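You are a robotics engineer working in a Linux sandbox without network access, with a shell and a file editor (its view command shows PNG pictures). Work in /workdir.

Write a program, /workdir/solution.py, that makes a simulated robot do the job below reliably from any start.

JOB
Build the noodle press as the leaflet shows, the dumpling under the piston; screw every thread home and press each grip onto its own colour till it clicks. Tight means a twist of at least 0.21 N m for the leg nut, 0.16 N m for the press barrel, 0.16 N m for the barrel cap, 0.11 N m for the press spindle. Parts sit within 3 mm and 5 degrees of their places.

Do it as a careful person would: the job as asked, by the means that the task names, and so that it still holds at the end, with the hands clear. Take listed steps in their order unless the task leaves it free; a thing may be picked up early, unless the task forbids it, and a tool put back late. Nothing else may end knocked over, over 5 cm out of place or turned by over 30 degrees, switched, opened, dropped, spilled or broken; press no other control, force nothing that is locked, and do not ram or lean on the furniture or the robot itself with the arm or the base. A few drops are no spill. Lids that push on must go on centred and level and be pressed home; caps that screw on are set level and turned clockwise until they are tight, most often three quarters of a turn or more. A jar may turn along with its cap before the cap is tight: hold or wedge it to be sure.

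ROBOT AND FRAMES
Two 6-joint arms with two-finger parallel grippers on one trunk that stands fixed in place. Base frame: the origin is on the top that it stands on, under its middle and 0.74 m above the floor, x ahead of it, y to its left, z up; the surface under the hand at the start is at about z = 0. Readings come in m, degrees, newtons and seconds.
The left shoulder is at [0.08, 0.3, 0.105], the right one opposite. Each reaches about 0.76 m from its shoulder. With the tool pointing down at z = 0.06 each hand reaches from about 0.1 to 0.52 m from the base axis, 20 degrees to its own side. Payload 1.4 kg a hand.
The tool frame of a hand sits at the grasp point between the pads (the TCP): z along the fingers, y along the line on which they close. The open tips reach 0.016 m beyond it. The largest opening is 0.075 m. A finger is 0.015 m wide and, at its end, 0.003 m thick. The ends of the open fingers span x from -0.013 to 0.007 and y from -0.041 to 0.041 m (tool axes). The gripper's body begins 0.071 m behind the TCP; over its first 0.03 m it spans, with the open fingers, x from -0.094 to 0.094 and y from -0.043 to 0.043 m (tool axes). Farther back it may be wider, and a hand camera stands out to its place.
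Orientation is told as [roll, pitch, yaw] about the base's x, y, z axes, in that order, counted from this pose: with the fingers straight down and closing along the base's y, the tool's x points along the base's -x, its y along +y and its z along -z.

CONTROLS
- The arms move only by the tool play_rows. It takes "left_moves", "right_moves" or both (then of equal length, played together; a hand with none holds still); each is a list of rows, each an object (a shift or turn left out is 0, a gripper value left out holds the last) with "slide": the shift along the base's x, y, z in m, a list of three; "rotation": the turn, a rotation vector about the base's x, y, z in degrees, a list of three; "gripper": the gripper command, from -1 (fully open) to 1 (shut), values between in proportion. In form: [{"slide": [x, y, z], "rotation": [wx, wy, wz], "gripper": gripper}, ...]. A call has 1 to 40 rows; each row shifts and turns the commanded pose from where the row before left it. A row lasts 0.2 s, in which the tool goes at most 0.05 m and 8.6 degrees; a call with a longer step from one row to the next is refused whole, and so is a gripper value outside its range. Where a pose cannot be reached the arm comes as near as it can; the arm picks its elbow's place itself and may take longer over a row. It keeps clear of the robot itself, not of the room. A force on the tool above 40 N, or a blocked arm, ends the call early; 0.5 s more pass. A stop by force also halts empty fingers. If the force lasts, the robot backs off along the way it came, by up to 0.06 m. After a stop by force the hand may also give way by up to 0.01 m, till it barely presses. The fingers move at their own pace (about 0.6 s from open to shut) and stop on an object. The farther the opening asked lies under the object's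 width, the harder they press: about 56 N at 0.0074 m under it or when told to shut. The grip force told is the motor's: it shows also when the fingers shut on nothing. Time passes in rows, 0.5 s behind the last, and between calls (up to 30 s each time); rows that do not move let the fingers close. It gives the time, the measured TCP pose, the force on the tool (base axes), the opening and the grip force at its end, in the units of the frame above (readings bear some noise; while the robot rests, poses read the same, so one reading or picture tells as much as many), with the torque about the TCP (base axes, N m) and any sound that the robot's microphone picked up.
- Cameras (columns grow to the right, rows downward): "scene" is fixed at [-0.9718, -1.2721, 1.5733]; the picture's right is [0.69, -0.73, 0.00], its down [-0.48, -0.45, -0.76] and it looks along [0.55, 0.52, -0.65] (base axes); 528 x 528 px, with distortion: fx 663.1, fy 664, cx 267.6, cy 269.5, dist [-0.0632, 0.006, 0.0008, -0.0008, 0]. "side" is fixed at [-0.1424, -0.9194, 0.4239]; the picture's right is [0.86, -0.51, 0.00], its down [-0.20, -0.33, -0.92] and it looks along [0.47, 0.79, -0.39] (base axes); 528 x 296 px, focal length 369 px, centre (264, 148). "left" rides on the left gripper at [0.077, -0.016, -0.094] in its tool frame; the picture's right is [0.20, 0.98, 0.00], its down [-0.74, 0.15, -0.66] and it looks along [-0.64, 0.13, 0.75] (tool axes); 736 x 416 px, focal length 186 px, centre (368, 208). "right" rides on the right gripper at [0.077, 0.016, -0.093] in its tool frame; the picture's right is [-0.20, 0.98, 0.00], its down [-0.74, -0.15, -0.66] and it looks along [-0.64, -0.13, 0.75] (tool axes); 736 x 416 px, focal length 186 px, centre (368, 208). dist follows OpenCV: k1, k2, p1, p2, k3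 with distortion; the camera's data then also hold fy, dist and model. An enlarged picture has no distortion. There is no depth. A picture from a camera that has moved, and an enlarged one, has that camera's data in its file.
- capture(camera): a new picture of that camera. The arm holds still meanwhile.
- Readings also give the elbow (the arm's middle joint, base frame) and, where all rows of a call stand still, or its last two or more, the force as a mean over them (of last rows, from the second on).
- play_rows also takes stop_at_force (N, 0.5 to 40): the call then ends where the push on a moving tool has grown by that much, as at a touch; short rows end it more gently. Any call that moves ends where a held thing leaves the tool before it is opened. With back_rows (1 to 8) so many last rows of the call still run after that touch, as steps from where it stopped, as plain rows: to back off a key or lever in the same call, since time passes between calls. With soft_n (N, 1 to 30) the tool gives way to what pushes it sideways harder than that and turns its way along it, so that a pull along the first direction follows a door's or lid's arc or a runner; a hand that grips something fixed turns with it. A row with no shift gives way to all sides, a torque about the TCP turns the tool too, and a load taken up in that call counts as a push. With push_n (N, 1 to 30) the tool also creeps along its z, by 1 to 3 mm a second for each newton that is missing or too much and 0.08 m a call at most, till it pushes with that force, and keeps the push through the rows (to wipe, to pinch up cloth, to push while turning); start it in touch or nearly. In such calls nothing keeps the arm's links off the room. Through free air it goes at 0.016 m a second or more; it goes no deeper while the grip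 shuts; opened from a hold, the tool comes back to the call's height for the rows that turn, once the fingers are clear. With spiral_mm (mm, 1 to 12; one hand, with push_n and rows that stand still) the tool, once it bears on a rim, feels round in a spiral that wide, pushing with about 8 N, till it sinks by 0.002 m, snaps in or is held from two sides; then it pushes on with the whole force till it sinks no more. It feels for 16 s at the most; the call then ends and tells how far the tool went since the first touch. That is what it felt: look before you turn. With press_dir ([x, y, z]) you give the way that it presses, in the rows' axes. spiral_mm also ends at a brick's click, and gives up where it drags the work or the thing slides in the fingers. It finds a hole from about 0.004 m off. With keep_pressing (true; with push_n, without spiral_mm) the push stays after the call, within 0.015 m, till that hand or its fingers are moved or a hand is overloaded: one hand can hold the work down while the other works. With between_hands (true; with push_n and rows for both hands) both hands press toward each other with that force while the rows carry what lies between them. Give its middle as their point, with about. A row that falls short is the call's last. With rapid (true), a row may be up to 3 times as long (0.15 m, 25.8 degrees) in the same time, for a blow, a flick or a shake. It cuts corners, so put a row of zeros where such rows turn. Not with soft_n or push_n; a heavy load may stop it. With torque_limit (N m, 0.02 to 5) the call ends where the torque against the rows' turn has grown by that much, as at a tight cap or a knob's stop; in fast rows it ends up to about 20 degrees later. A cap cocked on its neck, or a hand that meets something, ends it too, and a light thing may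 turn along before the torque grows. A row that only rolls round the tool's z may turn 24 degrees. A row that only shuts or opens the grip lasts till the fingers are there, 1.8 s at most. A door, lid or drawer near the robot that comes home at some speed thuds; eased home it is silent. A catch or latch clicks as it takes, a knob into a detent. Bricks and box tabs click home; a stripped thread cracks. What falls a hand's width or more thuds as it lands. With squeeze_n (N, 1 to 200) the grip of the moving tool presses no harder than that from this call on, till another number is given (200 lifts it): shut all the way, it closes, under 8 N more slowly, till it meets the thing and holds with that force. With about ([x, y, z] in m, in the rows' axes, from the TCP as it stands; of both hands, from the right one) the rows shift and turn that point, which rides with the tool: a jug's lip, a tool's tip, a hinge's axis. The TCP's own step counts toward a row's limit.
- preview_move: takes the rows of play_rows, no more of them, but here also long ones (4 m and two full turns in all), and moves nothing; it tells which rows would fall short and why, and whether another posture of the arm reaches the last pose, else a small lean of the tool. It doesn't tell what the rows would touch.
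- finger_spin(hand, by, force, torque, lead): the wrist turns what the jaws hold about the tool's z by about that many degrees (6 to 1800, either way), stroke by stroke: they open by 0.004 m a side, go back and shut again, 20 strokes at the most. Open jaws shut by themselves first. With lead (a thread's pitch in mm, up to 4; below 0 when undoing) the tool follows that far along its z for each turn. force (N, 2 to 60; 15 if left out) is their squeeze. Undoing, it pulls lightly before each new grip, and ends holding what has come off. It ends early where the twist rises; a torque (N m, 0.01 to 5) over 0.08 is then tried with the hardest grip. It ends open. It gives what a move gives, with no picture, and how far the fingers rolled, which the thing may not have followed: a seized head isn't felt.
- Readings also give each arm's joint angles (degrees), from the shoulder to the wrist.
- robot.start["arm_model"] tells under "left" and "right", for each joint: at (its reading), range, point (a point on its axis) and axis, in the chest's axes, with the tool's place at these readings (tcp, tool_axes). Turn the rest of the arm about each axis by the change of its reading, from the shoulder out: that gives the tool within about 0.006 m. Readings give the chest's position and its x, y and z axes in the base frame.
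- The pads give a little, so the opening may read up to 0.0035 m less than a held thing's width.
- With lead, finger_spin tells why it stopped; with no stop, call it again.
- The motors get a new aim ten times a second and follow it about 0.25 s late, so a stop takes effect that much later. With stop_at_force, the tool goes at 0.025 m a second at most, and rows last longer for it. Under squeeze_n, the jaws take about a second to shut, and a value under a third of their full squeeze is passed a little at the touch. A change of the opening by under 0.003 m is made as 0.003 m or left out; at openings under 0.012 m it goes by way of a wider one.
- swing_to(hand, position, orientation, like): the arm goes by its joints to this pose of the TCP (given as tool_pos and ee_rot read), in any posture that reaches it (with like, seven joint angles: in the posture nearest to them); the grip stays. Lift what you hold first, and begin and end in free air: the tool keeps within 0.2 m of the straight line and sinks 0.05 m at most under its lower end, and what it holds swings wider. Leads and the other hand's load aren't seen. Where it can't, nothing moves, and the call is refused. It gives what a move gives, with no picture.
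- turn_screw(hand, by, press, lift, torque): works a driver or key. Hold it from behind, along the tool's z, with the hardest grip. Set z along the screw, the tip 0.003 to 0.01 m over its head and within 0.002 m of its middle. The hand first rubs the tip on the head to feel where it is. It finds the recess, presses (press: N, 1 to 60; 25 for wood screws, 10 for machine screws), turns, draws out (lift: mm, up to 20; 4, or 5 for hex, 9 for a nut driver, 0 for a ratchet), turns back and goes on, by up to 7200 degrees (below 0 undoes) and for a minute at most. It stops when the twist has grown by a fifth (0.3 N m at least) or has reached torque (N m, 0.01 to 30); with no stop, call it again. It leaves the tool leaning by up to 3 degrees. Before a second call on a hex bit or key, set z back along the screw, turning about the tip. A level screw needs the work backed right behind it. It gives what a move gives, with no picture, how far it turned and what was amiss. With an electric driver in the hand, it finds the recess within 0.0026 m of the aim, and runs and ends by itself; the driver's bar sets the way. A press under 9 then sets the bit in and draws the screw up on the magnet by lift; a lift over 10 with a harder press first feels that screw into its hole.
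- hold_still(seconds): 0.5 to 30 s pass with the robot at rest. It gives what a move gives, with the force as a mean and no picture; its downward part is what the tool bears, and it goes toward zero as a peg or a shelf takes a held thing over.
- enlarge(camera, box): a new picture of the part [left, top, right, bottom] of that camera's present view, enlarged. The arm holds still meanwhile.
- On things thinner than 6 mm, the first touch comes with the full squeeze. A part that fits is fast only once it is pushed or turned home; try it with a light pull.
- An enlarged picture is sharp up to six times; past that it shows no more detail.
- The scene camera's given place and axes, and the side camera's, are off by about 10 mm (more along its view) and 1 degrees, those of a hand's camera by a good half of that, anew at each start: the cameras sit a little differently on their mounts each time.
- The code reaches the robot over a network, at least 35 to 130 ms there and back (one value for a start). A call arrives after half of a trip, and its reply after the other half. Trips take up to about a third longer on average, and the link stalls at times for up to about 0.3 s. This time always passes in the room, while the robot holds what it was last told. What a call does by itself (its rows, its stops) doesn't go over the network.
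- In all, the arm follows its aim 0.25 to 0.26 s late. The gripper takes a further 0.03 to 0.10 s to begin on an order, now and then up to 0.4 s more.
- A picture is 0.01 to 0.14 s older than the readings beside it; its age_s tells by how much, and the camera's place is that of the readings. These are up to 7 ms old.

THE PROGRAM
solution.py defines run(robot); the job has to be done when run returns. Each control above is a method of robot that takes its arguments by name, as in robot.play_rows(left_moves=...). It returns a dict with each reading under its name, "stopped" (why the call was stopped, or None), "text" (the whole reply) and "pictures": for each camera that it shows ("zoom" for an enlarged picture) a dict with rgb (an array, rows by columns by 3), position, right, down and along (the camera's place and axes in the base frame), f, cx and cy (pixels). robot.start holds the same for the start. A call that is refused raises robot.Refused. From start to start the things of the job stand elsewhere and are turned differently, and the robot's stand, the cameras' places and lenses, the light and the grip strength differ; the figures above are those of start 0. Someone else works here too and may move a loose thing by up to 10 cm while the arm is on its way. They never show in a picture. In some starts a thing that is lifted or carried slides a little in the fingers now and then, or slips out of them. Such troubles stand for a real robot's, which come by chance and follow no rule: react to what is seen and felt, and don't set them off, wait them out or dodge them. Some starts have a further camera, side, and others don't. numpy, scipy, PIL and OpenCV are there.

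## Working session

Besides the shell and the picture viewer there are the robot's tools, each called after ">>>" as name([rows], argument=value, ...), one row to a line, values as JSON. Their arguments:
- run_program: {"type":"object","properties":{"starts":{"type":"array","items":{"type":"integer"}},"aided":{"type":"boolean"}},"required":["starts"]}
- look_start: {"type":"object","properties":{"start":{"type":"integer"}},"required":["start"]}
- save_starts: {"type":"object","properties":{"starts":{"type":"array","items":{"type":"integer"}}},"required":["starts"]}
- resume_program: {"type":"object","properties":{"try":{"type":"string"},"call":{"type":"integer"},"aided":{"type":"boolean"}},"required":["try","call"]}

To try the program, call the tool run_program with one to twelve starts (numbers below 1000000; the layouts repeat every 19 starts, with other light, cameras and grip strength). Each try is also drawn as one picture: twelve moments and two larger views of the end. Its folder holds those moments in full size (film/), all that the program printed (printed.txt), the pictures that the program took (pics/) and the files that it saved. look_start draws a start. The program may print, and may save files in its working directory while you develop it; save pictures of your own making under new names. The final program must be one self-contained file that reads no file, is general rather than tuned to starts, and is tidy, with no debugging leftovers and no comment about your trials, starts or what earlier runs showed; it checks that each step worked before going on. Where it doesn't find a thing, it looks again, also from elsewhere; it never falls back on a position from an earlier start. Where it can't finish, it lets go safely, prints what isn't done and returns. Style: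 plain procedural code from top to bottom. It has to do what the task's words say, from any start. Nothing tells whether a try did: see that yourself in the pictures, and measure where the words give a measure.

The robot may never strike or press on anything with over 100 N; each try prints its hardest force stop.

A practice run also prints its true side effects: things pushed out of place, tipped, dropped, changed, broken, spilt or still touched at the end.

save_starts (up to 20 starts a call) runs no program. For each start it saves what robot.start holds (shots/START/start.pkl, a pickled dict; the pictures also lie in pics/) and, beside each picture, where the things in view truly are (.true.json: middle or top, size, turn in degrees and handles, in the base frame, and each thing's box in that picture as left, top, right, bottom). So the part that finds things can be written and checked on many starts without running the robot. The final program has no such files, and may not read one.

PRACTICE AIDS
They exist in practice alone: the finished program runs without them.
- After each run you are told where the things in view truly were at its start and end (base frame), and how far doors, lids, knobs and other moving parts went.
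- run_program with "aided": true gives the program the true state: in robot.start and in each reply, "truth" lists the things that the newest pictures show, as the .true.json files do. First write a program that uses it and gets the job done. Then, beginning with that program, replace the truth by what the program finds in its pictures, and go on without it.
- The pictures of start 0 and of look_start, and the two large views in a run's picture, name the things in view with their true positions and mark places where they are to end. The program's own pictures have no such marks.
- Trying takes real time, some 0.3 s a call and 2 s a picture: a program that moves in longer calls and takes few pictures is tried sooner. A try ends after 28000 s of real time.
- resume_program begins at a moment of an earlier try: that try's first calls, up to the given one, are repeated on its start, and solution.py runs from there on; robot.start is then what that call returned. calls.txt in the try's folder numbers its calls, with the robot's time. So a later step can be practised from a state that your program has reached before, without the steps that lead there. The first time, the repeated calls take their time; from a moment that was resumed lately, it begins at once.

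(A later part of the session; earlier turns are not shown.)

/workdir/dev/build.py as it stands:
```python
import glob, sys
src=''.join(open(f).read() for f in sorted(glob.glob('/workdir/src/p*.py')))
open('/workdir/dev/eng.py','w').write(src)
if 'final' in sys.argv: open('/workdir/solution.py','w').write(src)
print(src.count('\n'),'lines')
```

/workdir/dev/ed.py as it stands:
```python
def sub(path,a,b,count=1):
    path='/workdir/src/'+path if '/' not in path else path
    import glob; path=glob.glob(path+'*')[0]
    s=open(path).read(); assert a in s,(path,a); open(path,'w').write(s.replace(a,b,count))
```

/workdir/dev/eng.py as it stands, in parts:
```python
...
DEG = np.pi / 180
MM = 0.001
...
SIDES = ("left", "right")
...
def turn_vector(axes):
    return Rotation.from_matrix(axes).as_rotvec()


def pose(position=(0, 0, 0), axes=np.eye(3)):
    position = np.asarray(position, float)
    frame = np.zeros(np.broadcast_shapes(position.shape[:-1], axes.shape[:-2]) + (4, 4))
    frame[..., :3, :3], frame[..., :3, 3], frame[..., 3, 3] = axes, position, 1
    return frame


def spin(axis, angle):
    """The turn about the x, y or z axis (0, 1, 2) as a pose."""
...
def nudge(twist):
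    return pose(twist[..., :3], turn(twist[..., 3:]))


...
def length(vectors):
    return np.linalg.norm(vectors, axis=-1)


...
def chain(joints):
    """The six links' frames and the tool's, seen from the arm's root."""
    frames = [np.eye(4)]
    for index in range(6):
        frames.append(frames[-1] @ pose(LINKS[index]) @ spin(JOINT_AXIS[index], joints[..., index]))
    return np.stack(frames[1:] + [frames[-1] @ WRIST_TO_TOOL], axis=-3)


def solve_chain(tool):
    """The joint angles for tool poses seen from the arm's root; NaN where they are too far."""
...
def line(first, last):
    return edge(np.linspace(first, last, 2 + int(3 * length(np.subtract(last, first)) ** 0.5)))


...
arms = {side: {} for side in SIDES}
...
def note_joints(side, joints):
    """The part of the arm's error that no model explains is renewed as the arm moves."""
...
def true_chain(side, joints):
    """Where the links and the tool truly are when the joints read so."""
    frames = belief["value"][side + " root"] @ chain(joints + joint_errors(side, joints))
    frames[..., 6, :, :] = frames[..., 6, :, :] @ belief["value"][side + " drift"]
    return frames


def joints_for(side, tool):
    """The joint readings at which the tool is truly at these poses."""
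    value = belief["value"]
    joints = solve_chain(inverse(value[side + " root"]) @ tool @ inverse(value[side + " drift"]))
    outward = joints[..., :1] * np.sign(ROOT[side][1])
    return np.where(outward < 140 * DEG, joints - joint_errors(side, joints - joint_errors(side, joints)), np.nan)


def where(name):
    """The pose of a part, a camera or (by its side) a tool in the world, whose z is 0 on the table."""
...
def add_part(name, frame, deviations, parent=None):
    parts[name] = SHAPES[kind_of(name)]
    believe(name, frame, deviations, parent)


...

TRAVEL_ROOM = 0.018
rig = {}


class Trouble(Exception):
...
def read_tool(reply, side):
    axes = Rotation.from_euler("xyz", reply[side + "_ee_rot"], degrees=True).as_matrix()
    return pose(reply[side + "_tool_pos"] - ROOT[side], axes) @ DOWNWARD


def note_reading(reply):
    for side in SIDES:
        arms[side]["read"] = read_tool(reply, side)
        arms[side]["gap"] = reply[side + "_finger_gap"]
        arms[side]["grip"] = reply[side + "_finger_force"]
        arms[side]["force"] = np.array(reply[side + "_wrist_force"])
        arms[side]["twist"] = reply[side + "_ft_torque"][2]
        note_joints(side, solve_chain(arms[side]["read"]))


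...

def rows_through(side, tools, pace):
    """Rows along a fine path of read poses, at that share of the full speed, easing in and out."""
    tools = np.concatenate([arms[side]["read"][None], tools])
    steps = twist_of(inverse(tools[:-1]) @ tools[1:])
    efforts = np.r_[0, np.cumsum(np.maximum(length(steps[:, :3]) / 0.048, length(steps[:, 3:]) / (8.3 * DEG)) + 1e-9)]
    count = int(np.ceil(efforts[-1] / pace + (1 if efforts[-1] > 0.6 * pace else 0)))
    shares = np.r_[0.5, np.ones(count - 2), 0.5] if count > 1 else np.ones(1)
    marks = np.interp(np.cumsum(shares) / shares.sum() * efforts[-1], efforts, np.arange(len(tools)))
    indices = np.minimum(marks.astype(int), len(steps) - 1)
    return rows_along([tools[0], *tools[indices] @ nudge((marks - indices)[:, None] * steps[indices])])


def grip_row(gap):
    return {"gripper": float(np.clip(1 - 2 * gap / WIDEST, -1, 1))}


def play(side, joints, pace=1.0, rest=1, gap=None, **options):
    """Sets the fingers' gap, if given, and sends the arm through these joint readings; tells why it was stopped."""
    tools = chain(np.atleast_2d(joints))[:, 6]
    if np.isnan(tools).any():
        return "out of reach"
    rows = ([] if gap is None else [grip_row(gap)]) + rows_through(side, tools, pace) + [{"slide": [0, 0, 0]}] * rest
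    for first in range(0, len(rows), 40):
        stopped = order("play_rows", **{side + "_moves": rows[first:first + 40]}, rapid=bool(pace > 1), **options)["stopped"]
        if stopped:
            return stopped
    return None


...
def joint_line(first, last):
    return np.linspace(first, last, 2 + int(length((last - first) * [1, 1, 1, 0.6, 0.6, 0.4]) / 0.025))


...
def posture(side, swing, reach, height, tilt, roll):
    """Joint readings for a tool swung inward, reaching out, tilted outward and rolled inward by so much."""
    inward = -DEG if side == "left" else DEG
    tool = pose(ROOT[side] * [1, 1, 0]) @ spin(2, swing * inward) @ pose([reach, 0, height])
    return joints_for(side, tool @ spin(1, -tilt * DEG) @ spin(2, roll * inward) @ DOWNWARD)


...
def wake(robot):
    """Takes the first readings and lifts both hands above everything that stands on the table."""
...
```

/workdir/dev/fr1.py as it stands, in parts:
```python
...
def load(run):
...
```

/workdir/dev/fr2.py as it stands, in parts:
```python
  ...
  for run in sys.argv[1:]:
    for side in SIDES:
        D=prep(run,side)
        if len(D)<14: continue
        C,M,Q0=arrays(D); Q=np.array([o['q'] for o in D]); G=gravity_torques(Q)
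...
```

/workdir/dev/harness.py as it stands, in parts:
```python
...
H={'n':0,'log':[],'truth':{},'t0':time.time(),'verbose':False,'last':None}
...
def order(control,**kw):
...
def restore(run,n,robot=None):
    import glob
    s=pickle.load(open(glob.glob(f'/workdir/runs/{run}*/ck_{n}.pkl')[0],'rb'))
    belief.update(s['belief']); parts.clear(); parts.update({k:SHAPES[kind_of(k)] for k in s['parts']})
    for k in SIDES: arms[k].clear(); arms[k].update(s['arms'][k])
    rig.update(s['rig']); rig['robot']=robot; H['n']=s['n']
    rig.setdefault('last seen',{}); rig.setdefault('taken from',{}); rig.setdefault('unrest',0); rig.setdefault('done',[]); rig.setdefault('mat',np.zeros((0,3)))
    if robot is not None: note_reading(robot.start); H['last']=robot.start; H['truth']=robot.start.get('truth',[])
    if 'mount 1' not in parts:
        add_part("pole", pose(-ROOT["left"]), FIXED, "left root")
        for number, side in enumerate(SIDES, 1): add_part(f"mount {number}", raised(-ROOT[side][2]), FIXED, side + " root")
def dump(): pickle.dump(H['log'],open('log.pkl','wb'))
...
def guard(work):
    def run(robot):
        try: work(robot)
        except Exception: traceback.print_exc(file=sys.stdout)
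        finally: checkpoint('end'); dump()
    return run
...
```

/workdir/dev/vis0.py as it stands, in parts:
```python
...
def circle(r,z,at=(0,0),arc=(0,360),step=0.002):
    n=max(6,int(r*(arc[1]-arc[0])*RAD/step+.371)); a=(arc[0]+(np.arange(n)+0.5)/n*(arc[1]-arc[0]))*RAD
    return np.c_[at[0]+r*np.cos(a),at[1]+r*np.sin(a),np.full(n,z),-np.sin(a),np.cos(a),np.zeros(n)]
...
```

>>> run_program(starts=[1,2,3])

```text
start 1: the program ran to its end; ended at 195 s after 212 calls; force stops 0; side effects: none; picture: runs/056_start1/film.png
truly, at the start (base frame, m): press base middle [0.33, 0.227, 0.018], turned -90.0 degrees; noodle dish middle [0.086, 0.532, 0.014], turned 18.0 degrees; press leg middle [0.493, 0.078, 0.054], turned -106.0 degrees; press leg middle [0.48, 0.03, 0.054], turned -106.0 degrees; press leg middle [0.466, -0.018, 0.054], turned -106.0 degrees; press top plate middle [0.398, 0.486, 0.009], turned -20.0 degrees; noodle die middle [0.152, 0.097, 0.008], turned 25.0 degrees; rice dumpling middle [0.482, 0.177, 0.018], turned -75.0 degrees; press piston middle [0.252, -0.169, 0.015], turned -20.0 degrees; leg nut middle [0.405, -0.14, 0.007], turned 93.0 degrees; leg nut middle [0.183, -0.036, 0.007], turned 163.0 degrees; leg nut middle [0.302, 0.04, 0.007], turned -86.0 degrees; press barrel middle [0.322, 0.705, 0.039], turned -150.0 degrees; barrel cap middle [0.102, 0.003, 0.014], turned 93.0 degrees; press spindle middle [0.449, -0.076, 0.046], turned -16.0 degrees; red spindle grip middle [0.237, 0.378, 0.011], turned -88.0 degrees
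truly, at the end (base frame, m): press base middle [0.33, 0.227, 0.018], turned -90.0 degrees; noodle dish middle [0.086, 0.532, 0.014], turned 18.0 degrees; press leg middle [0.493, 0.078, 0.054], turned -106.0 degrees; press leg middle [0.48, 0.03, 0.054], turned -106.0 degrees; press leg middle [0.466, -0.018, 0.054], turned -106.0 degrees; press top plate middle [0.398, 0.486, 0.009], turned -20.0 degrees; noodle die middle [0.152, 0.097, 0.008], turned 25.0 degrees; rice dumpling middle [0.482, 0.177, 0.018], turned -75.0 degrees; press piston middle [0.252, -0.169, 0.015], turned -20.0 degrees; leg nut middle [0.405, -0.14, 0.007], turned 93.0 degrees; leg nut middle [0.183, -0.036, 0.007], turned 163.0 degrees; leg nut middle [0.302, 0.04, 0.007], turned -86.0 degrees; press barrel middle [0.322, 0.705, 0.039], turned -150.0 degrees; barrel cap middle [0.102, 0.003, 0.014], turned 93.0 degrees; press spindle middle [0.449, -0.076, 0.046], turned -16.0 degrees; red spindle grip middle [0.237, 0.378, 0.011], turned -88.0 degrees
== [212] end  sim 195 real 93 (waiting 93)

start 2: the program ran to its end; ended at 200 s after 212 calls; force stops 0; side effects: none; picture: runs/056_start2/film.png
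truly, at the start (base frame, m): press base middle [0.188, -0.054, 0.018], turned 107.0 degrees; noodle dish middle [0.168, 0.456, 0.014], turned -174.0 degrees; press leg middle [0.411, -0.177, 0.054], turned -81.0 degrees; press leg middle [0.419, -0.226, 0.054], turned -81.0 degrees; press leg middle [0.427, -0.276, 0.054], turned -81.0 degrees; press top plate middle [0.255, 0.209, 0.009], turned 97.0 degrees; noodle die middle [0.441, 0.003, 0.008], turned 168.0 degrees; rice dumpling middle [0.516, 0.412, 0.018], turned 87.0 degrees; press piston middle [0.155, -0.424, 0.015], turned -28.0 degrees; leg nut middle [0.343, -0.241, 0.007], turned -87.0 degrees; leg nut middle [0.164, -0.274, 0.007], turned -24.0 degrees; leg nut middle [0.428, -0.44, 0.007], turned -16.0 degrees; press barrel middle [0.332, 0.402, 0.039], turned 110.0 degrees; barrel cap middle [0.306, -0.463, 0.014], turned -24.0 degrees; press spindle middle [0.437, -0.335, 0.046], turned 9.0 degrees; red spindle grip middle [0.254, -0.279, 0.011], turned 138.0 degrees
truly, at the end (base frame, m): press base middle [0.188, -0.054, 0.018], turned 107.0 degrees; noodle dish middle [0.168, 0.456, 0.014], turned -174.0 degrees; press leg middle [0.411, -0.177, 0.054], turned -81.0 degrees; press leg middle [0.419, -0.226, 0.054], turned -81.0 degrees; press leg middle [0.427, -0.276, 0.054], turned -81.0 degrees; press top plate middle [0.255, 0.209, 0.009], turned 97.0 degrees; noodle die middle [0.441, 0.003, 0.008], turned 168.0 degrees; rice dumpling middle [0.516, 0.412, 0.018], turned 87.0 degrees; press piston middle [0.155, -0.424, 0.015], turned -28.0 degrees; leg nut middle [0.343, -0.241, 0.007], turned -87.0 degrees; leg nut middle [0.164, -0.274, 0.007], turned -24.0 degrees; leg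 nut middle [0.428, -0.44, 0.007], turned -16.0 degrees; press barrel middle [0.332, 0.402, 0.039], turned 110.0 degrees; barrel cap middle [0.306, -0.463, 0.014], turned -24.0 degrees; press spindle middle [0.437, -0.335, 0.046], turned 9.0 degrees; red spindle grip middle [0.254, -0.279, 0.011], turned 138.0 degrees
== [212] end  sim 200 real 96 (waiting 96)

start 3: the program ran to its end; ended at 182 s after 212 calls; force stops 0; side effects: none; picture: runs/056_start3/film.png
truly, at the start (base frame, m): press base middle [0.344, -0.236, 0.018], turned -89.0 degrees; noodle dish middle [0.22, 0.23, 0.014], turned 76.0 degrees; press leg middle [0.445, -0.4, 0.054], turned -89.0 degrees; press leg middle [0.446, -0.45, 0.054], turned -89.0 degrees; press leg middle [0.447, -0.5, 0.054], turned -89.0 degrees; press top plate middle [0.247, 0.005, 0.009], turned 31.0 degrees; noodle die middle [0.159, -0.435, 0.008], turned -107.0 degrees; rice dumpling middle [0.468, -0.027, 0.021], turned -27.0 degrees; press piston middle [0.306, -0.444, 0.015], turned 9.0 degrees; leg nut middle [0.148, -0.2, 0.007], turned 99.0 degrees; leg nut middle [0.519, -0.354, 0.007], turned 122.0 degrees; leg nut middle [0.222, -0.563, 0.007], turned 158.0 degrees; press barrel middle [0.462, 0.187, 0.039], turned 35.0 degrees; barrel cap middle [0.479, -0.651, 0.014], turned -177.0 degrees; press spindle middle [0.449, -0.56, 0.046], turned 1.0 degrees; red spindle grip middle [0.636, -0.511, 0.011], turned -79.0 degrees
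truly, at the end (base frame, m): press base middle [0.344, -0.236, 0.018], turned -89.0 degrees; noodle dish middle [0.22, 0.23, 0.014], turned 76.0 degrees; press leg middle [0.445, -0.4, 0.054], turned -89.0 degrees; press leg middle [0.446, -0.45, 0.054], turned -89.0 degrees; press leg middle [0.447, -0.5, 0.054], turned -89.0 degrees; press top plate middle [0.247, 0.005, 0.009], turned 31.0 degrees; noodle die middle [0.159, -0.435, 0.008], turned -107.0 degrees; rice dumpling middle [0.468, -0.027, 0.021], turned -27.0 degrees; press piston middle [0.306, -0.444, 0.015], turned 9.0 degrees; leg nut middle [0.148, -0.2, 0.007], turned 99.0 degrees; leg nut middle [0.519, -0.354, 0.007], turned 122.0 degrees; leg nut middle [0.222, -0.563, 0.007], turned 158.0 degrees; press barrel middle [0.462, 0.187, 0.039], turned 35.0 degrees; barrel cap middle [0.479, -0.651, 0.014], turned -177.0 degrees; press spindle middle [0.449, -0.56, 0.046], turned 1.0 degrees; red spindle grip middle [0.636, -0.511, 0.011], turned -79.0 degrees
== [212] end  sim 182 real 89 (waiting 89)
```

```bash
cd /workdir; cat > dev/fr4.py <<'E'
from dbg import *
import sys
W,Hh=1700,1100; im=np.full((Hh,W,3),255,np.uint8)
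for si,st in enumerate((1,2,3)):
    O=pickle.load(open(f'/workdir/runs/056_start{st}/steps.pkl','rb'))
    for half in (0,1):
        o=O[104*half:104*half+104]
        cmd=np.cumsum([x[3] for x in o],axis=0)/DEG; q=(np.array([x[4] for x in o])-o[0][2])/DEG
        for j in range(6):
            x0=(si*2+half)*280+10; y0=j*180+90
            cv2.line(im,(x0,y0),(x0+270,y0),(200,200,200),1)
            for g in (-1,1): cv2.line(im,(x0,y0+g*60),(x0+270,y0+g*60),(235,235,235),1)
            e=cmd[:,j]-q[:,j]; e=e-np.median(e); dq=np.diff(np.r_[0,q[:,j]])
            for k in range(104):
                col=(0,0,220) if dq[k]>.06 else (220,0,0) if dq[k]<-.06 else (0,170,0)
                cv2.circle(im,(int(x0+k*2.6),int(y0-60*e[k])),2,col,-1)
            for k in (8,44,84): cv2.line(im,(int(x0+k*2.6-1),y0-80),(int(x0+k*2.6-1),y0+80),(0,220,220),1)
cv2.imwrite('/workdir/pics/a.png',im)
O=pickle.load(open(f'/workdir/runs/056_start1/steps.pkl','rb'))
for x in O[:30]: print(x[0],'%.1f'%x[1],np.round(x[3][0]/DEG,2),np.round((x[4]-x[2])/DEG,2),x[5])
E
cd dev; python fr4.py
```

```text
zero 5.3 0.0 [ 0.02  0.01  0.01 -0.02 -0.01 -0.02] [-1.3  0.6  1.4]
zero 6.1 0.0 [-0.01 -0.02  0.02 -0.    0.    0.01] [0.3 0.4 0.8]
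zero 6.9 0.0 [ 0.   -0.    0.03 -0.02  0.    0.  ] [0.8 0.9 0.6]
zero 7.7 0.0 [0. 0. 0. 0. 0. 0.] [-0.6  0.6  0. ]
zero 8.5 0.0 [0. 0. 0. 0. 0. 0.] [-0.8  0.5  1.9]
zero 9.3 0.0 [ 0.02 -0.01  0.04 -0.02 -0.   -0.02] [-0.3 -0.3  0. ]
zero 10.1 0.0 [0. 0. 0. 0. 0. 0.] [-0.3  0.4  0.5]
zero 10.9 0.0 [ 0.   -0.    0.03 -0.02  0.    0.  ] [-0.9 -0.8  1.4]
ramp 11.7 0.2 [ 0.02  0.12  0.34 -0.06  0.3  -0.02] [-1.3  1.6  0.2]
ramp 12.6 0.2 [ 0.05 -0.01  0.21 -0.    0.31  0.05] [-0.4  0.7  1. ]
ramp 13.4 0.2 [ 0.47  0.04  0.54 -0.08 -0.01 -0.07] [ 0.8 -0.6  1.7]
ramp 14.2 0.2 [ 0.13  0.77 -0.4   0.12  0.22  0.07] [-2.6  0.4 -1.7]
ramp 15.0 0.2 [ 0.18 -0.01  0.24 -0.03  0.1   0.02] [-0.5 -0.3  0.5]
ramp 15.8 0.2 [0.01 0.01 0.5  0.09 0.54 0.19] [-0.5 -0.1 -0.2]
ramp 16.6 0.2 [ 0.4   0.21 -0.04  0.34  0.02  0.1 ] [-0.2  0.1  1.5]
ramp 17.6 0.2 [0.24 0.23 0.34 0.02 0.01 0.06] [-0.4  0.8  0. ]
ramp 18.4 0.2 [-0.01  0.13  0.24  0.24  0.46  0.4 ] [ 0.2 -0.1  0.7]
ramp 19.3 0.2 [0.32 0.23 0.29 0.08 0.   0.08] [ 0.8 -0.4  0.8]
ramp 20.1 0.2 [0.05 0.25 0.16 0.11 0.34 0.35] [ 0.6 -0.6  0. ]
ramp 20.9 0.2 [ 0.29  0.51 -0.1   0.6   0.1   0.11] [-1.8  0.3 -1. ]
ramp 21.7 -0.2 [-0.01  0.04 -0.11  0.07  0.    0.01] [-1.6  0.8 -1.2]
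ramp 22.5 -0.2 [-0.38 -0.21 -0.1  -0.08  0.01 -0.02] [ 0.5  0.  -1.5]
ramp 23.3 -0.2 [-0.09 -0.39 -0.04  0.03 -0.09 -0.01] [ 1.9 -0.3  1. ]
ramp 24.1 -0.2 [-0.23 -0.17 -0.18 -0.16 -0.   -0.08] [-0.3  0.1 -1.7]
ramp 24.9 -0.2 [-0.07  0.02 -0.67  0.05 -0.19 -0.03] [-1.   0.4 -1.6]
ramp 26.0 -0.2 [-0.27 -0.29 -0.04 -0.08 -0.1  -0.04] [ 2.4 -0.5  0.8]
ramp 26.8 -0.2 [-0.2  -0.07 -0.3  -0.13 -0.21 -0.1 ] [ 1.4  0.6 -1.3]
ramp 27.6 -0.2 [-0.12 -0.54 -0.01 -0.36 -0.12 -0.18] [ 1.9 -0.5  0.9]
ramp 28.4 -0.2 [-0.13  0.06 -0.26 -0.11 -0.23 -0.17] [-1.4  0.1 -0.9]
ramp 29.2 -0.2 [-0.18 -0.29 -0.15 -0.36 -0.34 -0.22] [ 1.7 -1.3  0.2]
```

View /workdir/pics/a.png

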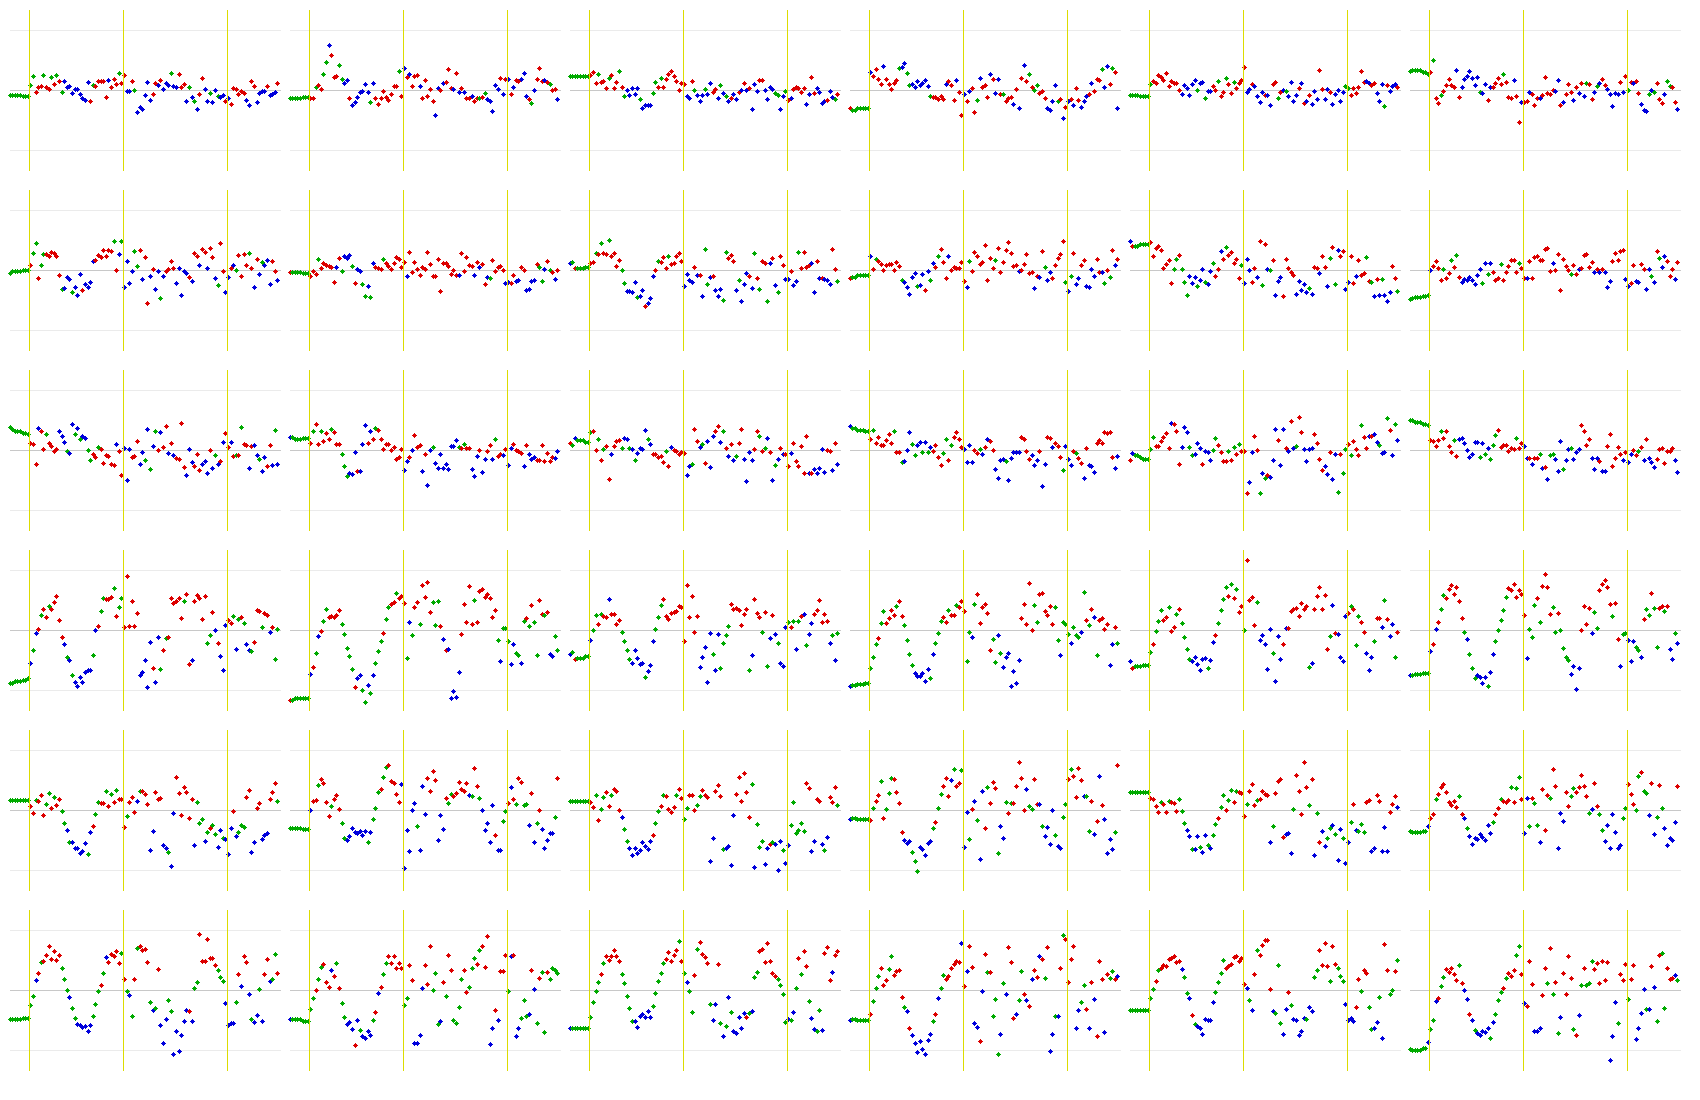

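```bash
cd /workdir; cat > dev/fr5.py <<'E'
from dbg import *
for st in (1,2,3):
    O=pickle.load(open(f'/workdir/runs/056_start{st}/steps.pkl','rb'))
    for half in (0,1):
        o=O[104*half:104*half+104]
        cmd=np.cumsum([x[3] for x in o],axis=0)+o[0][2]; q=np.array([x[4] for x in o])
        for lab,fr in (('wrist',3),('tcp',6)):
            e=(chain(q)[:,fr,:3,3]-chain(cmd)[:,fr,:3,3])/MM; e=e@spin(2,q[0,0])[:3,:3]; e=e[8:]; e-=e.mean(0)
            print(st,half,lab,'sd ramp',e[:36].std(0).round(2),'rand',e[36:76].std(0).round(2),'rest',e[76:].std(0).round(2),'ac1',((e[1:]*e[:-1]).mean(0)/e.var(0)).round(2),'ac3',((e[3:]*e[:-3]).mean(0)/e.var(0)).round(2))
E
cd dev; python fr5.py
```

```text
1 0 wrist sd ramp [1.31 0.62 0.97] rand [1.19 0.83 1.04] rest [0.77 0.58 0.9 ] ac1 [0.32 0.37 0.37] ac3 [0.3  0.22 0.27]
1 0 tcp sd ramp [1.76 1.01 0.93] rand [1.85 1.45 1.01] rest [1.17 0.84 0.77] ac1 [0.63 0.62 0.42] ac3 [0.23 0.29 0.28]
1 1 wrist sd ramp [0.82 0.58 0.92] rand [0.69 0.55 0.79] rest [0.6  0.59 0.51] ac1 [0.31 0.52 0.62] ac3 [0.12 0.19 0.36]
1 1 tcp sd ramp [2.38 1.09 1.63] rand [1.85 1.13 1.08] rest [1.38 1.22 0.5 ] ac1 [0.74 0.74 0.75] ac3 [0.5  0.42 0.58]
2 0 wrist sd ramp [1.52 0.88 1.3 ] rand [1.23 0.59 1.24] rest [0.97 0.57 1.1 ] ac1 [0.46 0.52 0.47] ac3 [0.37 0.3  0.23]
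2 0 tcp sd ramp [1.16 1.46 1.27] rand [1.6  1.52 1.23] rest [1.   1.16 0.98] ac1 [0.5  0.71 0.51] ac3 [0.15 0.29 0.24]
2 1 wrist sd ramp [0.91 0.45 0.67] rand [1.   0.64 0.8 ] rest [0.9  0.84 1.09] ac1 [0.35 0.47 0.48] ac3 [0.09 0.3  0.13]
2 1 tcp sd ramp [1.94 1.04 1.17] rand [2.06 1.39 1.19] rest [1.14 0.86 1.14] ac1 [0.72 0.72 0.63] ac3 [0.44 0.3  0.39]
3 0 wrist sd ramp [1.13 0.51 1.09] rand [1.23 0.69 1.21] rest [1.03 0.63 0.94] ac1 [0.31 0.2  0.45] ac3 [0.33 0.3  0.29]
3 0 tcp sd ramp [1.72 0.85 1.09] rand [2.2  1.37 1.17] rest [1.32 1.01 0.88] ac1 [0.6  0.58 0.48] ac3 [0.27 0.3  0.3 ]
3 1 wrist sd ramp [0.64 0.47 0.46] rand [0.84 0.41 0.88] rest [0.84 0.62 0.77] ac1 [0.33 0.4  0.51] ac3 [0.16 0.04 0.08]
3 1 tcp sd ramp [2.43 0.74 1.25] rand [1.83 1.02 1.11] rest [1.48 1.09 0.8 ] ac1 [0.75 0.54 0.7 ] ac3 [0.47 0.24 0.39]
```

```bash
cd /workdir; cat > solution.py <<'E'
import sys; sys.path.insert(0,'/workdir/dev')
from harness import *
def work(robot):
    H['last']=robot.start; wake(robot); side='left'; rig['floor']=.1
    out={}
    play(side,joint_line(arms[side]['joints'],posture(side,20,.3,.17,12,0))[1:])
    def series(tag,fn,n=20,**o):
        Q=[]
        for k in range(n):
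            order('play_rows',left_moves=fn(1 if k%2 else -1),**o); Q.append(arms[side]['joints'])
        Q=np.array(Q); out[tag]=Q
        d=lambda X:((X[2:]-X[:-2])[2:].std(0)/2**.5).round(2)
        R=spin(2,Q[0,0])[:3,:3]
        print('%-22s'%tag,'wrist',d(chain(Q)[:,3,:3,3]@R/MM),'tcp',d(chain(Q)[:,6,:3,3]@R/MM),'q',d(Q/DEG))
    for z in (.00001,.00005,.0002,.0005,.001,.004): series('slide %.2f'%(z/MM),lambda s:[{'slide':[0,0,s*z]}])
    for a in (.01,.1,1): series('rot %.2f'%a,lambda s:[{'rotation':[0,0,s*a]}])
    series('4+tiny',lambda s:[{'slide':[0,0,s*.004]},{'slide':[0,0,s*.00001]}])
    series('4+.1',lambda s:[{'slide':[0,0,s*.004]},{'slide':[0,0,s*.0001]}])
    series('4+.5',lambda s:[{'slide':[0,0,s*.004]},{'slide':[0,0,s*.0005]}])
    series('4+zero',lambda s:[{'slide':[0,0,s*.004]},{'slide':[0,0,0]}])
    series('4 stopforce',lambda s:[{'slide':[0,0,s*.004]}],stop_at_force=30)
    series('4 soft',lambda s:[{'slide':[0,0,s*.004]}],soft_n=30)
    series('4 rapid',lambda s:[{'slide':[0,0,s*.004]}],rapid=True)
    pickle.dump(out,open('steps.pkl','wb'))
run=guard(work)
E
```

```text
(no output)
```

>>> run_program(starts=[1], aided=true)

```text
start 1: the program ran to its end; ended at 281 s after 323 calls; force stops 0; side effects: none; picture: runs/057_start1/film.png
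truly, at the start (base frame, m): press base middle [0.33, 0.227, 0.018], turned -90.0 degrees; noodle dish middle [0.086, 0.532, 0.014], turned 18.0 degrees; press leg middle [0.493, 0.078, 0.054], turned -106.0 degrees; press leg middle [0.48, 0.03, 0.054], turned -106.0 degrees; press leg middle [0.466, -0.018, 0.054], turned -106.0 degrees; press top plate middle [0.398, 0.486, 0.009], turned -20.0 degrees; noodle die middle [0.152, 0.097, 0.008], turned 25.0 degrees; rice dumpling middle [0.482, 0.177, 0.018], turned -75.0 degrees; press piston middle [0.252, -0.169, 0.015], turned -20.0 degrees; leg nut middle [0.405, -0.14, 0.007], turned 93.0 degrees; leg nut middle [0.183, -0.036, 0.007], turned 163.0 degrees; leg nut middle [0.302, 0.04, 0.007], turned -86.0 degrees; press barrel middle [0.322, 0.705, 0.039], turned -150.0 degrees; barrel cap middle [0.102, 0.003, 0.014], turned 93.0 degrees; press spindle middle [0.449, -0.076, 0.046], turned -16.0 degrees; red spindle grip middle [0.237, 0.378, 0.011], turned -88.0 degrees
truly, at the end (base frame, m): press base middle [0.33, 0.227, 0.018], turned -90.0 degrees; noodle dish middle [0.086, 0.532, 0.014], turned 18.0 degrees; press leg middle [0.493, 0.078, 0.054], turned -106.0 degrees; press leg middle [0.48, 0.03, 0.054], turned -106.0 degrees; press leg middle [0.466, -0.018, 0.054], turned -106.0 degrees; press top plate middle [0.398, 0.486, 0.009], turned -20.0 degrees; noodle die middle [0.152, 0.097, 0.008], turned 25.0 degrees; rice dumpling middle [0.482, 0.177, 0.018], turned -75.0 degrees; press piston middle [0.252, -0.169, 0.015], turned -20.0 degrees; leg nut middle [0.405, -0.14, 0.007], turned 93.0 degrees; leg nut middle [0.183, -0.036, 0.007], turned 163.0 degrees; leg nut middle [0.302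, 0.04, 0.007], turned -86.0 degrees; press barrel middle [0.322, 0.705, 0.039], turned -150.0 degrees; barrel cap middle [0.102, 0.003, 0.014], turned 93.0 degrees; press spindle middle [0.449, -0.076, 0.046], turned -16.0 degrees; red spindle grip middle [0.237, 0.378, 0.011], turned -88.0 degrees
slide 0.01             wrist [0.03 0.01 0.03] tcp [0.03 0.01 0.03] q [0.   0.01 0.01 0.01 0.   0.  ]
slide 0.05             wrist [0.14 0.19 0.08] tcp [0.06 0.2  0.09] q [0.04 0.03 0.03 0.03 0.   0.01]
slide 0.20             wrist [0.08 0.23 0.17] tcp [0.17 0.24 0.17] q [0.05 0.02 0.06 0.02 0.   0.02]
slide 0.50             wrist [0.19 0.27 0.08] tcp [0.06 0.28 0.08] q [0.05 0.04 0.06 0.05 0.   0.02]
slide 1.00             wrist [0.08 0.35 0.13] tcp [0.14 0.36 0.14] q [0.07 0.02 0.04 0.02 0.01 0.03]
slide 4.00             wrist [0.16 0.32 0.55] tcp [0.51 0.28 0.57] q [0.06 0.03 0.13 0.04 0.04 0.04]
rot 0.01               wrist [0.14 0.25 0.25] tcp [0.34 0.26 0.26] q [0.05 0.04 0.09 0.03 0.01 0.02]
rot 0.10               wrist [0.08 0.03 0.04] tcp [0.03 0.03 0.04] q [0.01 0.02 0.03 0.02 0.   0.02]
rot 1.00               wrist [0.11 0.16 0.19] tcp [0.21 0.17 0.2 ] q [0.03 0.02 0.06 0.03 0.01 0.03]
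4+tiny                 wrist [0.14 0.3  0.64] tcp [0.59 0.32 0.67] q [0.06 0.04 0.17 0.06 0.01 0.02]
4+.1                   wrist [0.22 0.22 0.52] tcp [0.46 0.23 0.55] q [0.04 0.04 0.12 0.04 0.01 0.03]
4+.5                   wrist [0.2  0.34 0.5 ] tcp [0.38 0.36 0.52] q [0.07 0.04 0.13 0.05 0.01 0.04]
4+zero                 wrist [0.11 0.25 0.43] tcp [0.43 0.25 0.45] q [0.05 0.04 0.13 0.04 0.01 0.02]
4 stopforce            wrist [0.23 0.27 0.42] tcp [0.45 0.29 0.44] q [0.05 0.05 0.13 0.05 0.01 0.03]
4 soft                 wrist [0.14 0.26 0.32] tcp [0.25 0.27 0.34] q [0.05 0.02 0.07 0.03 0.01 0.04]
4 rapid                wrist [0.23 0.23 0.52] tcp [0.44 0.25 0.54] q [0.05 0.05 0.15 0.06 0.01 0.04]
== [323] end  sim 281 real 136 (waiting 136)
```

```bash
cd /workdir; cp -r src dev/src_bak_1130; PYTHONPATH=dev python - <<'E'
from ed import sub
sub('p5','''TRAVEL_ROOM = 0.018
''','''TRAVEL_ROOM = 0.018
FRICTION = np.array([0.05, 0.15, 0.15, 0.6, 0.38, 0.55]) * DEG
LEARN = [0.4, 0.12]
''')
sub('p5','''        arms[side]["read"] = read_tool(reply, side)
''','')
sub('p5','''        note_joints(side, solve_chain(arms[side]["read"]))
''','''        note_joints(side, solve_chain(read_tool(reply, side)))


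def start_afresh(side):
    """At the start and after a stop, the motors are told to stay where they are."""
    arm = arms[side]
    arm.update({"told": chain(arm["joints"])[6], "aim": arm["joints"], "bias": np.zeros(6), "way": 0.0})
''')
sub('p5','''        note_reading(reply)
        for side in SIDES:
            for name''','''        note_reading(reply)
        for side in SIDES:
            if side + "_moves" in arguments and (reply["stopped"] or "push_n" in arguments):
                start_afresh(side)
            for name''')
sub('p5','''def rows_through(side, tools, pace):
    """Rows along a fine path of read poses, at that share of the full speed, easing in and out."""
    tools = np.concatenate([arms[side]["read"][None], tools])
''','''def tell_motors(side, joints):
    """The poses, from the last one told, that take the joints through these readings in spite of their friction."""
    arm = arms[side]
    gain, limit = 1 - (1 - LEARN[0]) * np.exp(-arm["way"] / (20 * DEG)), LEARN[1] * DEG + 0.05 * arm["way"]
    arm["bias"] = arm["bias"] + np.clip(gain * (arm["aim"] - arm["joints"]), -limit, limit)
    steps, leads = np.diff(np.vstack([arm["joints"], joints]), axis=0), [np.zeros(6)]
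    for step in steps:
        leads.append(np.clip(leads[-1] + step / (0.12 * DEG), -1, 1))
    tools = np.concatenate([arm["told"][None], chain(joints + arm["bias"] + FRICTION * leads[1:])[:, 6]])
    arm.update({"told": tools[-1], "aim": joints[-1], "way": length(steps).sum()})
    return tools


def rows_through(tools, pace):
    """Rows along a fine path of poses, at that share of the full speed, easing in and out."""
''')
sub('p5','''    tools = chain(np.atleast_2d(joints))[:, 6]
    if np.isnan(tools).any():
        return "out of reach"
    rows = ([] if gap is None else [grip_row(gap)]) + rows_through(side, tools, pace) + [{"slide": [0, 0, 0]}] * rest
''','''    if np.isnan(joints).any():
        return "out of reach"
    rows = rows_through(tell_motors(side, np.atleast_2d(joints)), pace) + [{"slide": [0, 0, 0]}] * rest
    rows = rows if gap is None else [grip_row(gap)] + rows
''')
sub('p6','''    note_reading(robot.start)
    add_part("pole"''','''    note_reading(robot.start)
    add_part("pole"''')
sub('p6','''    for side in SIDES:
        swing = arms''','''    for side in SIDES:
        start_afresh(side)
        swing = arms''')
sub('/workdir/dev/harness.py','''    if robot is not None: note_reading(robot.start);''','''    if robot is not None and 'told' not in arms['left']: note_reading(robot.start); [start_afresh(s) for s in SIDES]
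    if robot is not None: note_reading(robot.start);''')
E
grep -n '"read"' src/*.py dev/harness.py dev/traced.py; python dev/build.py
cat > solution.py <<'E'
import sys; sys.path.insert(0,'/workdir/dev')
from harness import *
def work(robot):
    H['last']=robot.start; wake(robot); side='left'; rig['floor']=.1
    F0=FRICTION.copy(); rng=np.random.default_rng(1)
    for view in ((20,.3,.17,12,0),(30,.24,.2,35,40)):
      for scale,gain,lim,rest in ((0,1,99,0),(1,1,99,0),(1,.4,.12,0),(.8,.4,.12,0),(1,.2,.12,0),(1,.4,.12,1)):
        FRICTION[:]=F0*scale; LEARN[:]=gain,lim
        goal=posture(side,*view); play(side,goal+rng.normal(size=6)*.1); play(side,goal); T=true_chain(side,goal)[6]; E=[]
        for k in range(24):
            G=pose(rng.normal(size=3)*[1.5*MM,1.5*MM,3*MM])@T@nudge(np.r_[0,0,0,rng.normal(size=3)*.5*DEG])
            play(side,joints_for(side,G),.5,rest=rest); E.append(np.r_[(where(side)-G)[:3,3]/MM,turn_vector(where(side)[:3,:3]@G[:3,:3].T)/DEG])
        print(view,scale,gain,lim,rest,'rms',np.sqrt(np.mean(np.square(E),0)).round(2),'first',np.round(E[0][:3],1))
run=guard(work)
E
```

```text
2203 lines
```

>>> run_program(starts=[1], aided=true)

```text
start 1: the program ran to its end; ended at 303 s after 314 calls; force stops 0; side effects: none; picture: runs/058_start1/film.png
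truly, at the start (base frame, m): press base middle [0.33, 0.227, 0.018], turned -90.0 degrees; noodle dish middle [0.086, 0.532, 0.014], turned 18.0 degrees; press leg middle [0.493, 0.078, 0.054], turned -106.0 degrees; press leg middle [0.48, 0.03, 0.054], turned -106.0 degrees; press leg middle [0.466, -0.018, 0.054], turned -106.0 degrees; press top plate middle [0.398, 0.486, 0.009], turned -20.0 degrees; noodle die middle [0.152, 0.097, 0.008], turned 25.0 degrees; rice dumpling middle [0.482, 0.177, 0.018], turned -75.0 degrees; press piston middle [0.252, -0.169, 0.015], turned -20.0 degrees; leg nut middle [0.405, -0.14, 0.007], turned 93.0 degrees; leg nut middle [0.183, -0.036, 0.007], turned 163.0 degrees; leg nut middle [0.302, 0.04, 0.007], turned -86.0 degrees; press barrel middle [0.322, 0.705, 0.039], turned -150.0 degrees; barrel cap middle [0.102, 0.003, 0.014], turned 93.0 degrees; press spindle middle [0.449, -0.076, 0.046], turned -16.0 degrees; red spindle grip middle [0.237, 0.378, 0.011], turned -88.0 degrees
truly, at the end (base frame, m): press base middle [0.33, 0.227, 0.018], turned -90.0 degrees; noodle dish middle [0.086, 0.532, 0.014], turned 18.0 degrees; press leg middle [0.493, 0.078, 0.054], turned -106.0 degrees; press leg middle [0.48, 0.03, 0.054], turned -106.0 degrees; press leg middle [0.466, -0.018, 0.054], turned -106.0 degrees; press top plate middle [0.398, 0.486, 0.009], turned -20.0 degrees; noodle die middle [0.152, 0.097, 0.008], turned 25.0 degrees; rice dumpling middle [0.482, 0.177, 0.018], turned -75.0 degrees; press piston middle [0.252, -0.169, 0.015], turned -20.0 degrees; leg nut middle [0.405, -0.14, 0.007], turned 93.0 degrees; leg nut middle [0.183, -0.036, 0.007], turned 163.0 degrees; leg nut middle [0.302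, 0.04, 0.007], turned -86.0 degrees; press barrel middle [0.322, 0.705, 0.039], turned -150.0 degrees; barrel cap middle [0.102, 0.003, 0.014], turned 93.0 degrees; press spindle middle [0.449, -0.076, 0.046], turned -16.0 degrees; red spindle grip middle [0.237, 0.378, 0.011], turned -88.0 degrees
(20, 0.3, 0.17, 12, 0) 0 1 99 0 rms [1.7  1.34 1.41 0.44 0.5  0.49] first [0.1 0.1 0.6]
(20, 0.3, 0.17, 12, 0) 1 1 99 0 rms [1.36 0.82 0.62 0.33 0.38 0.27] first [-0.3 -0.7  0.7]
(20, 0.3, 0.17, 12, 0) 1 0.4 0.12 0 rms [0.93 0.78 0.6  0.18 0.29 0.24] first [-0.4 -0.1 -0.2]
(20, 0.3, 0.17, 12, 0) 0.8 0.4 0.12 0 rms [1.21 0.66 0.59 0.19 0.42 0.27] first [ 1.1 -1.1 -0.5]
(20, 0.3, 0.17, 12, 0) 1 0.2 0.12 0 rms [0.92 0.48 0.68 0.16 0.3  0.26] first [ 0.3 -0.5  0.1]
(20, 0.3, 0.17, 12, 0) 1 0.4 0.12 1 rms [0.73 0.41 0.61 0.14 0.16 0.12] first [-0.1 -0.  -0.4]
(30, 0.24, 0.2, 35, 40) 0 1 99 0 rms [2.05 2.08 1.19 0.56 0.51 0.8 ] first [ 0.1 -0.1  0.1]
(30, 0.24, 0.2, 35, 40) 1 1 99 0 rms [1.15 1.   0.74 0.23 0.27 0.39] first [0.  1.2 1.2]
(30, 0.24, 0.2, 35, 40) 1 0.4 0.12 0 rms [1.11 0.86 0.82 0.18 0.28 0.29] first [-0.9  0.1 -0.4]
(30, 0.24, 0.2, 35, 40) 0.8 0.4 0.12 0 rms [1.14 1.05 0.59 0.32 0.31 0.26] first [ 0.5 -1.3 -0.6]
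(30, 0.24, 0.2, 35, 40) 1 0.2 0.12 0 rms [0.85 0.94 0.42 0.25 0.22 0.19] first [ 1.5 -1.8  0.1]
(30, 0.24, 0.2, 35, 40) 1 0.4 0.12 1 rms [0.57 0.66 0.54 0.15 0.13 0.18] first [-0.  -0.3 -0.6]
== [314] end  sim 303 real 146 (waiting 144)
```

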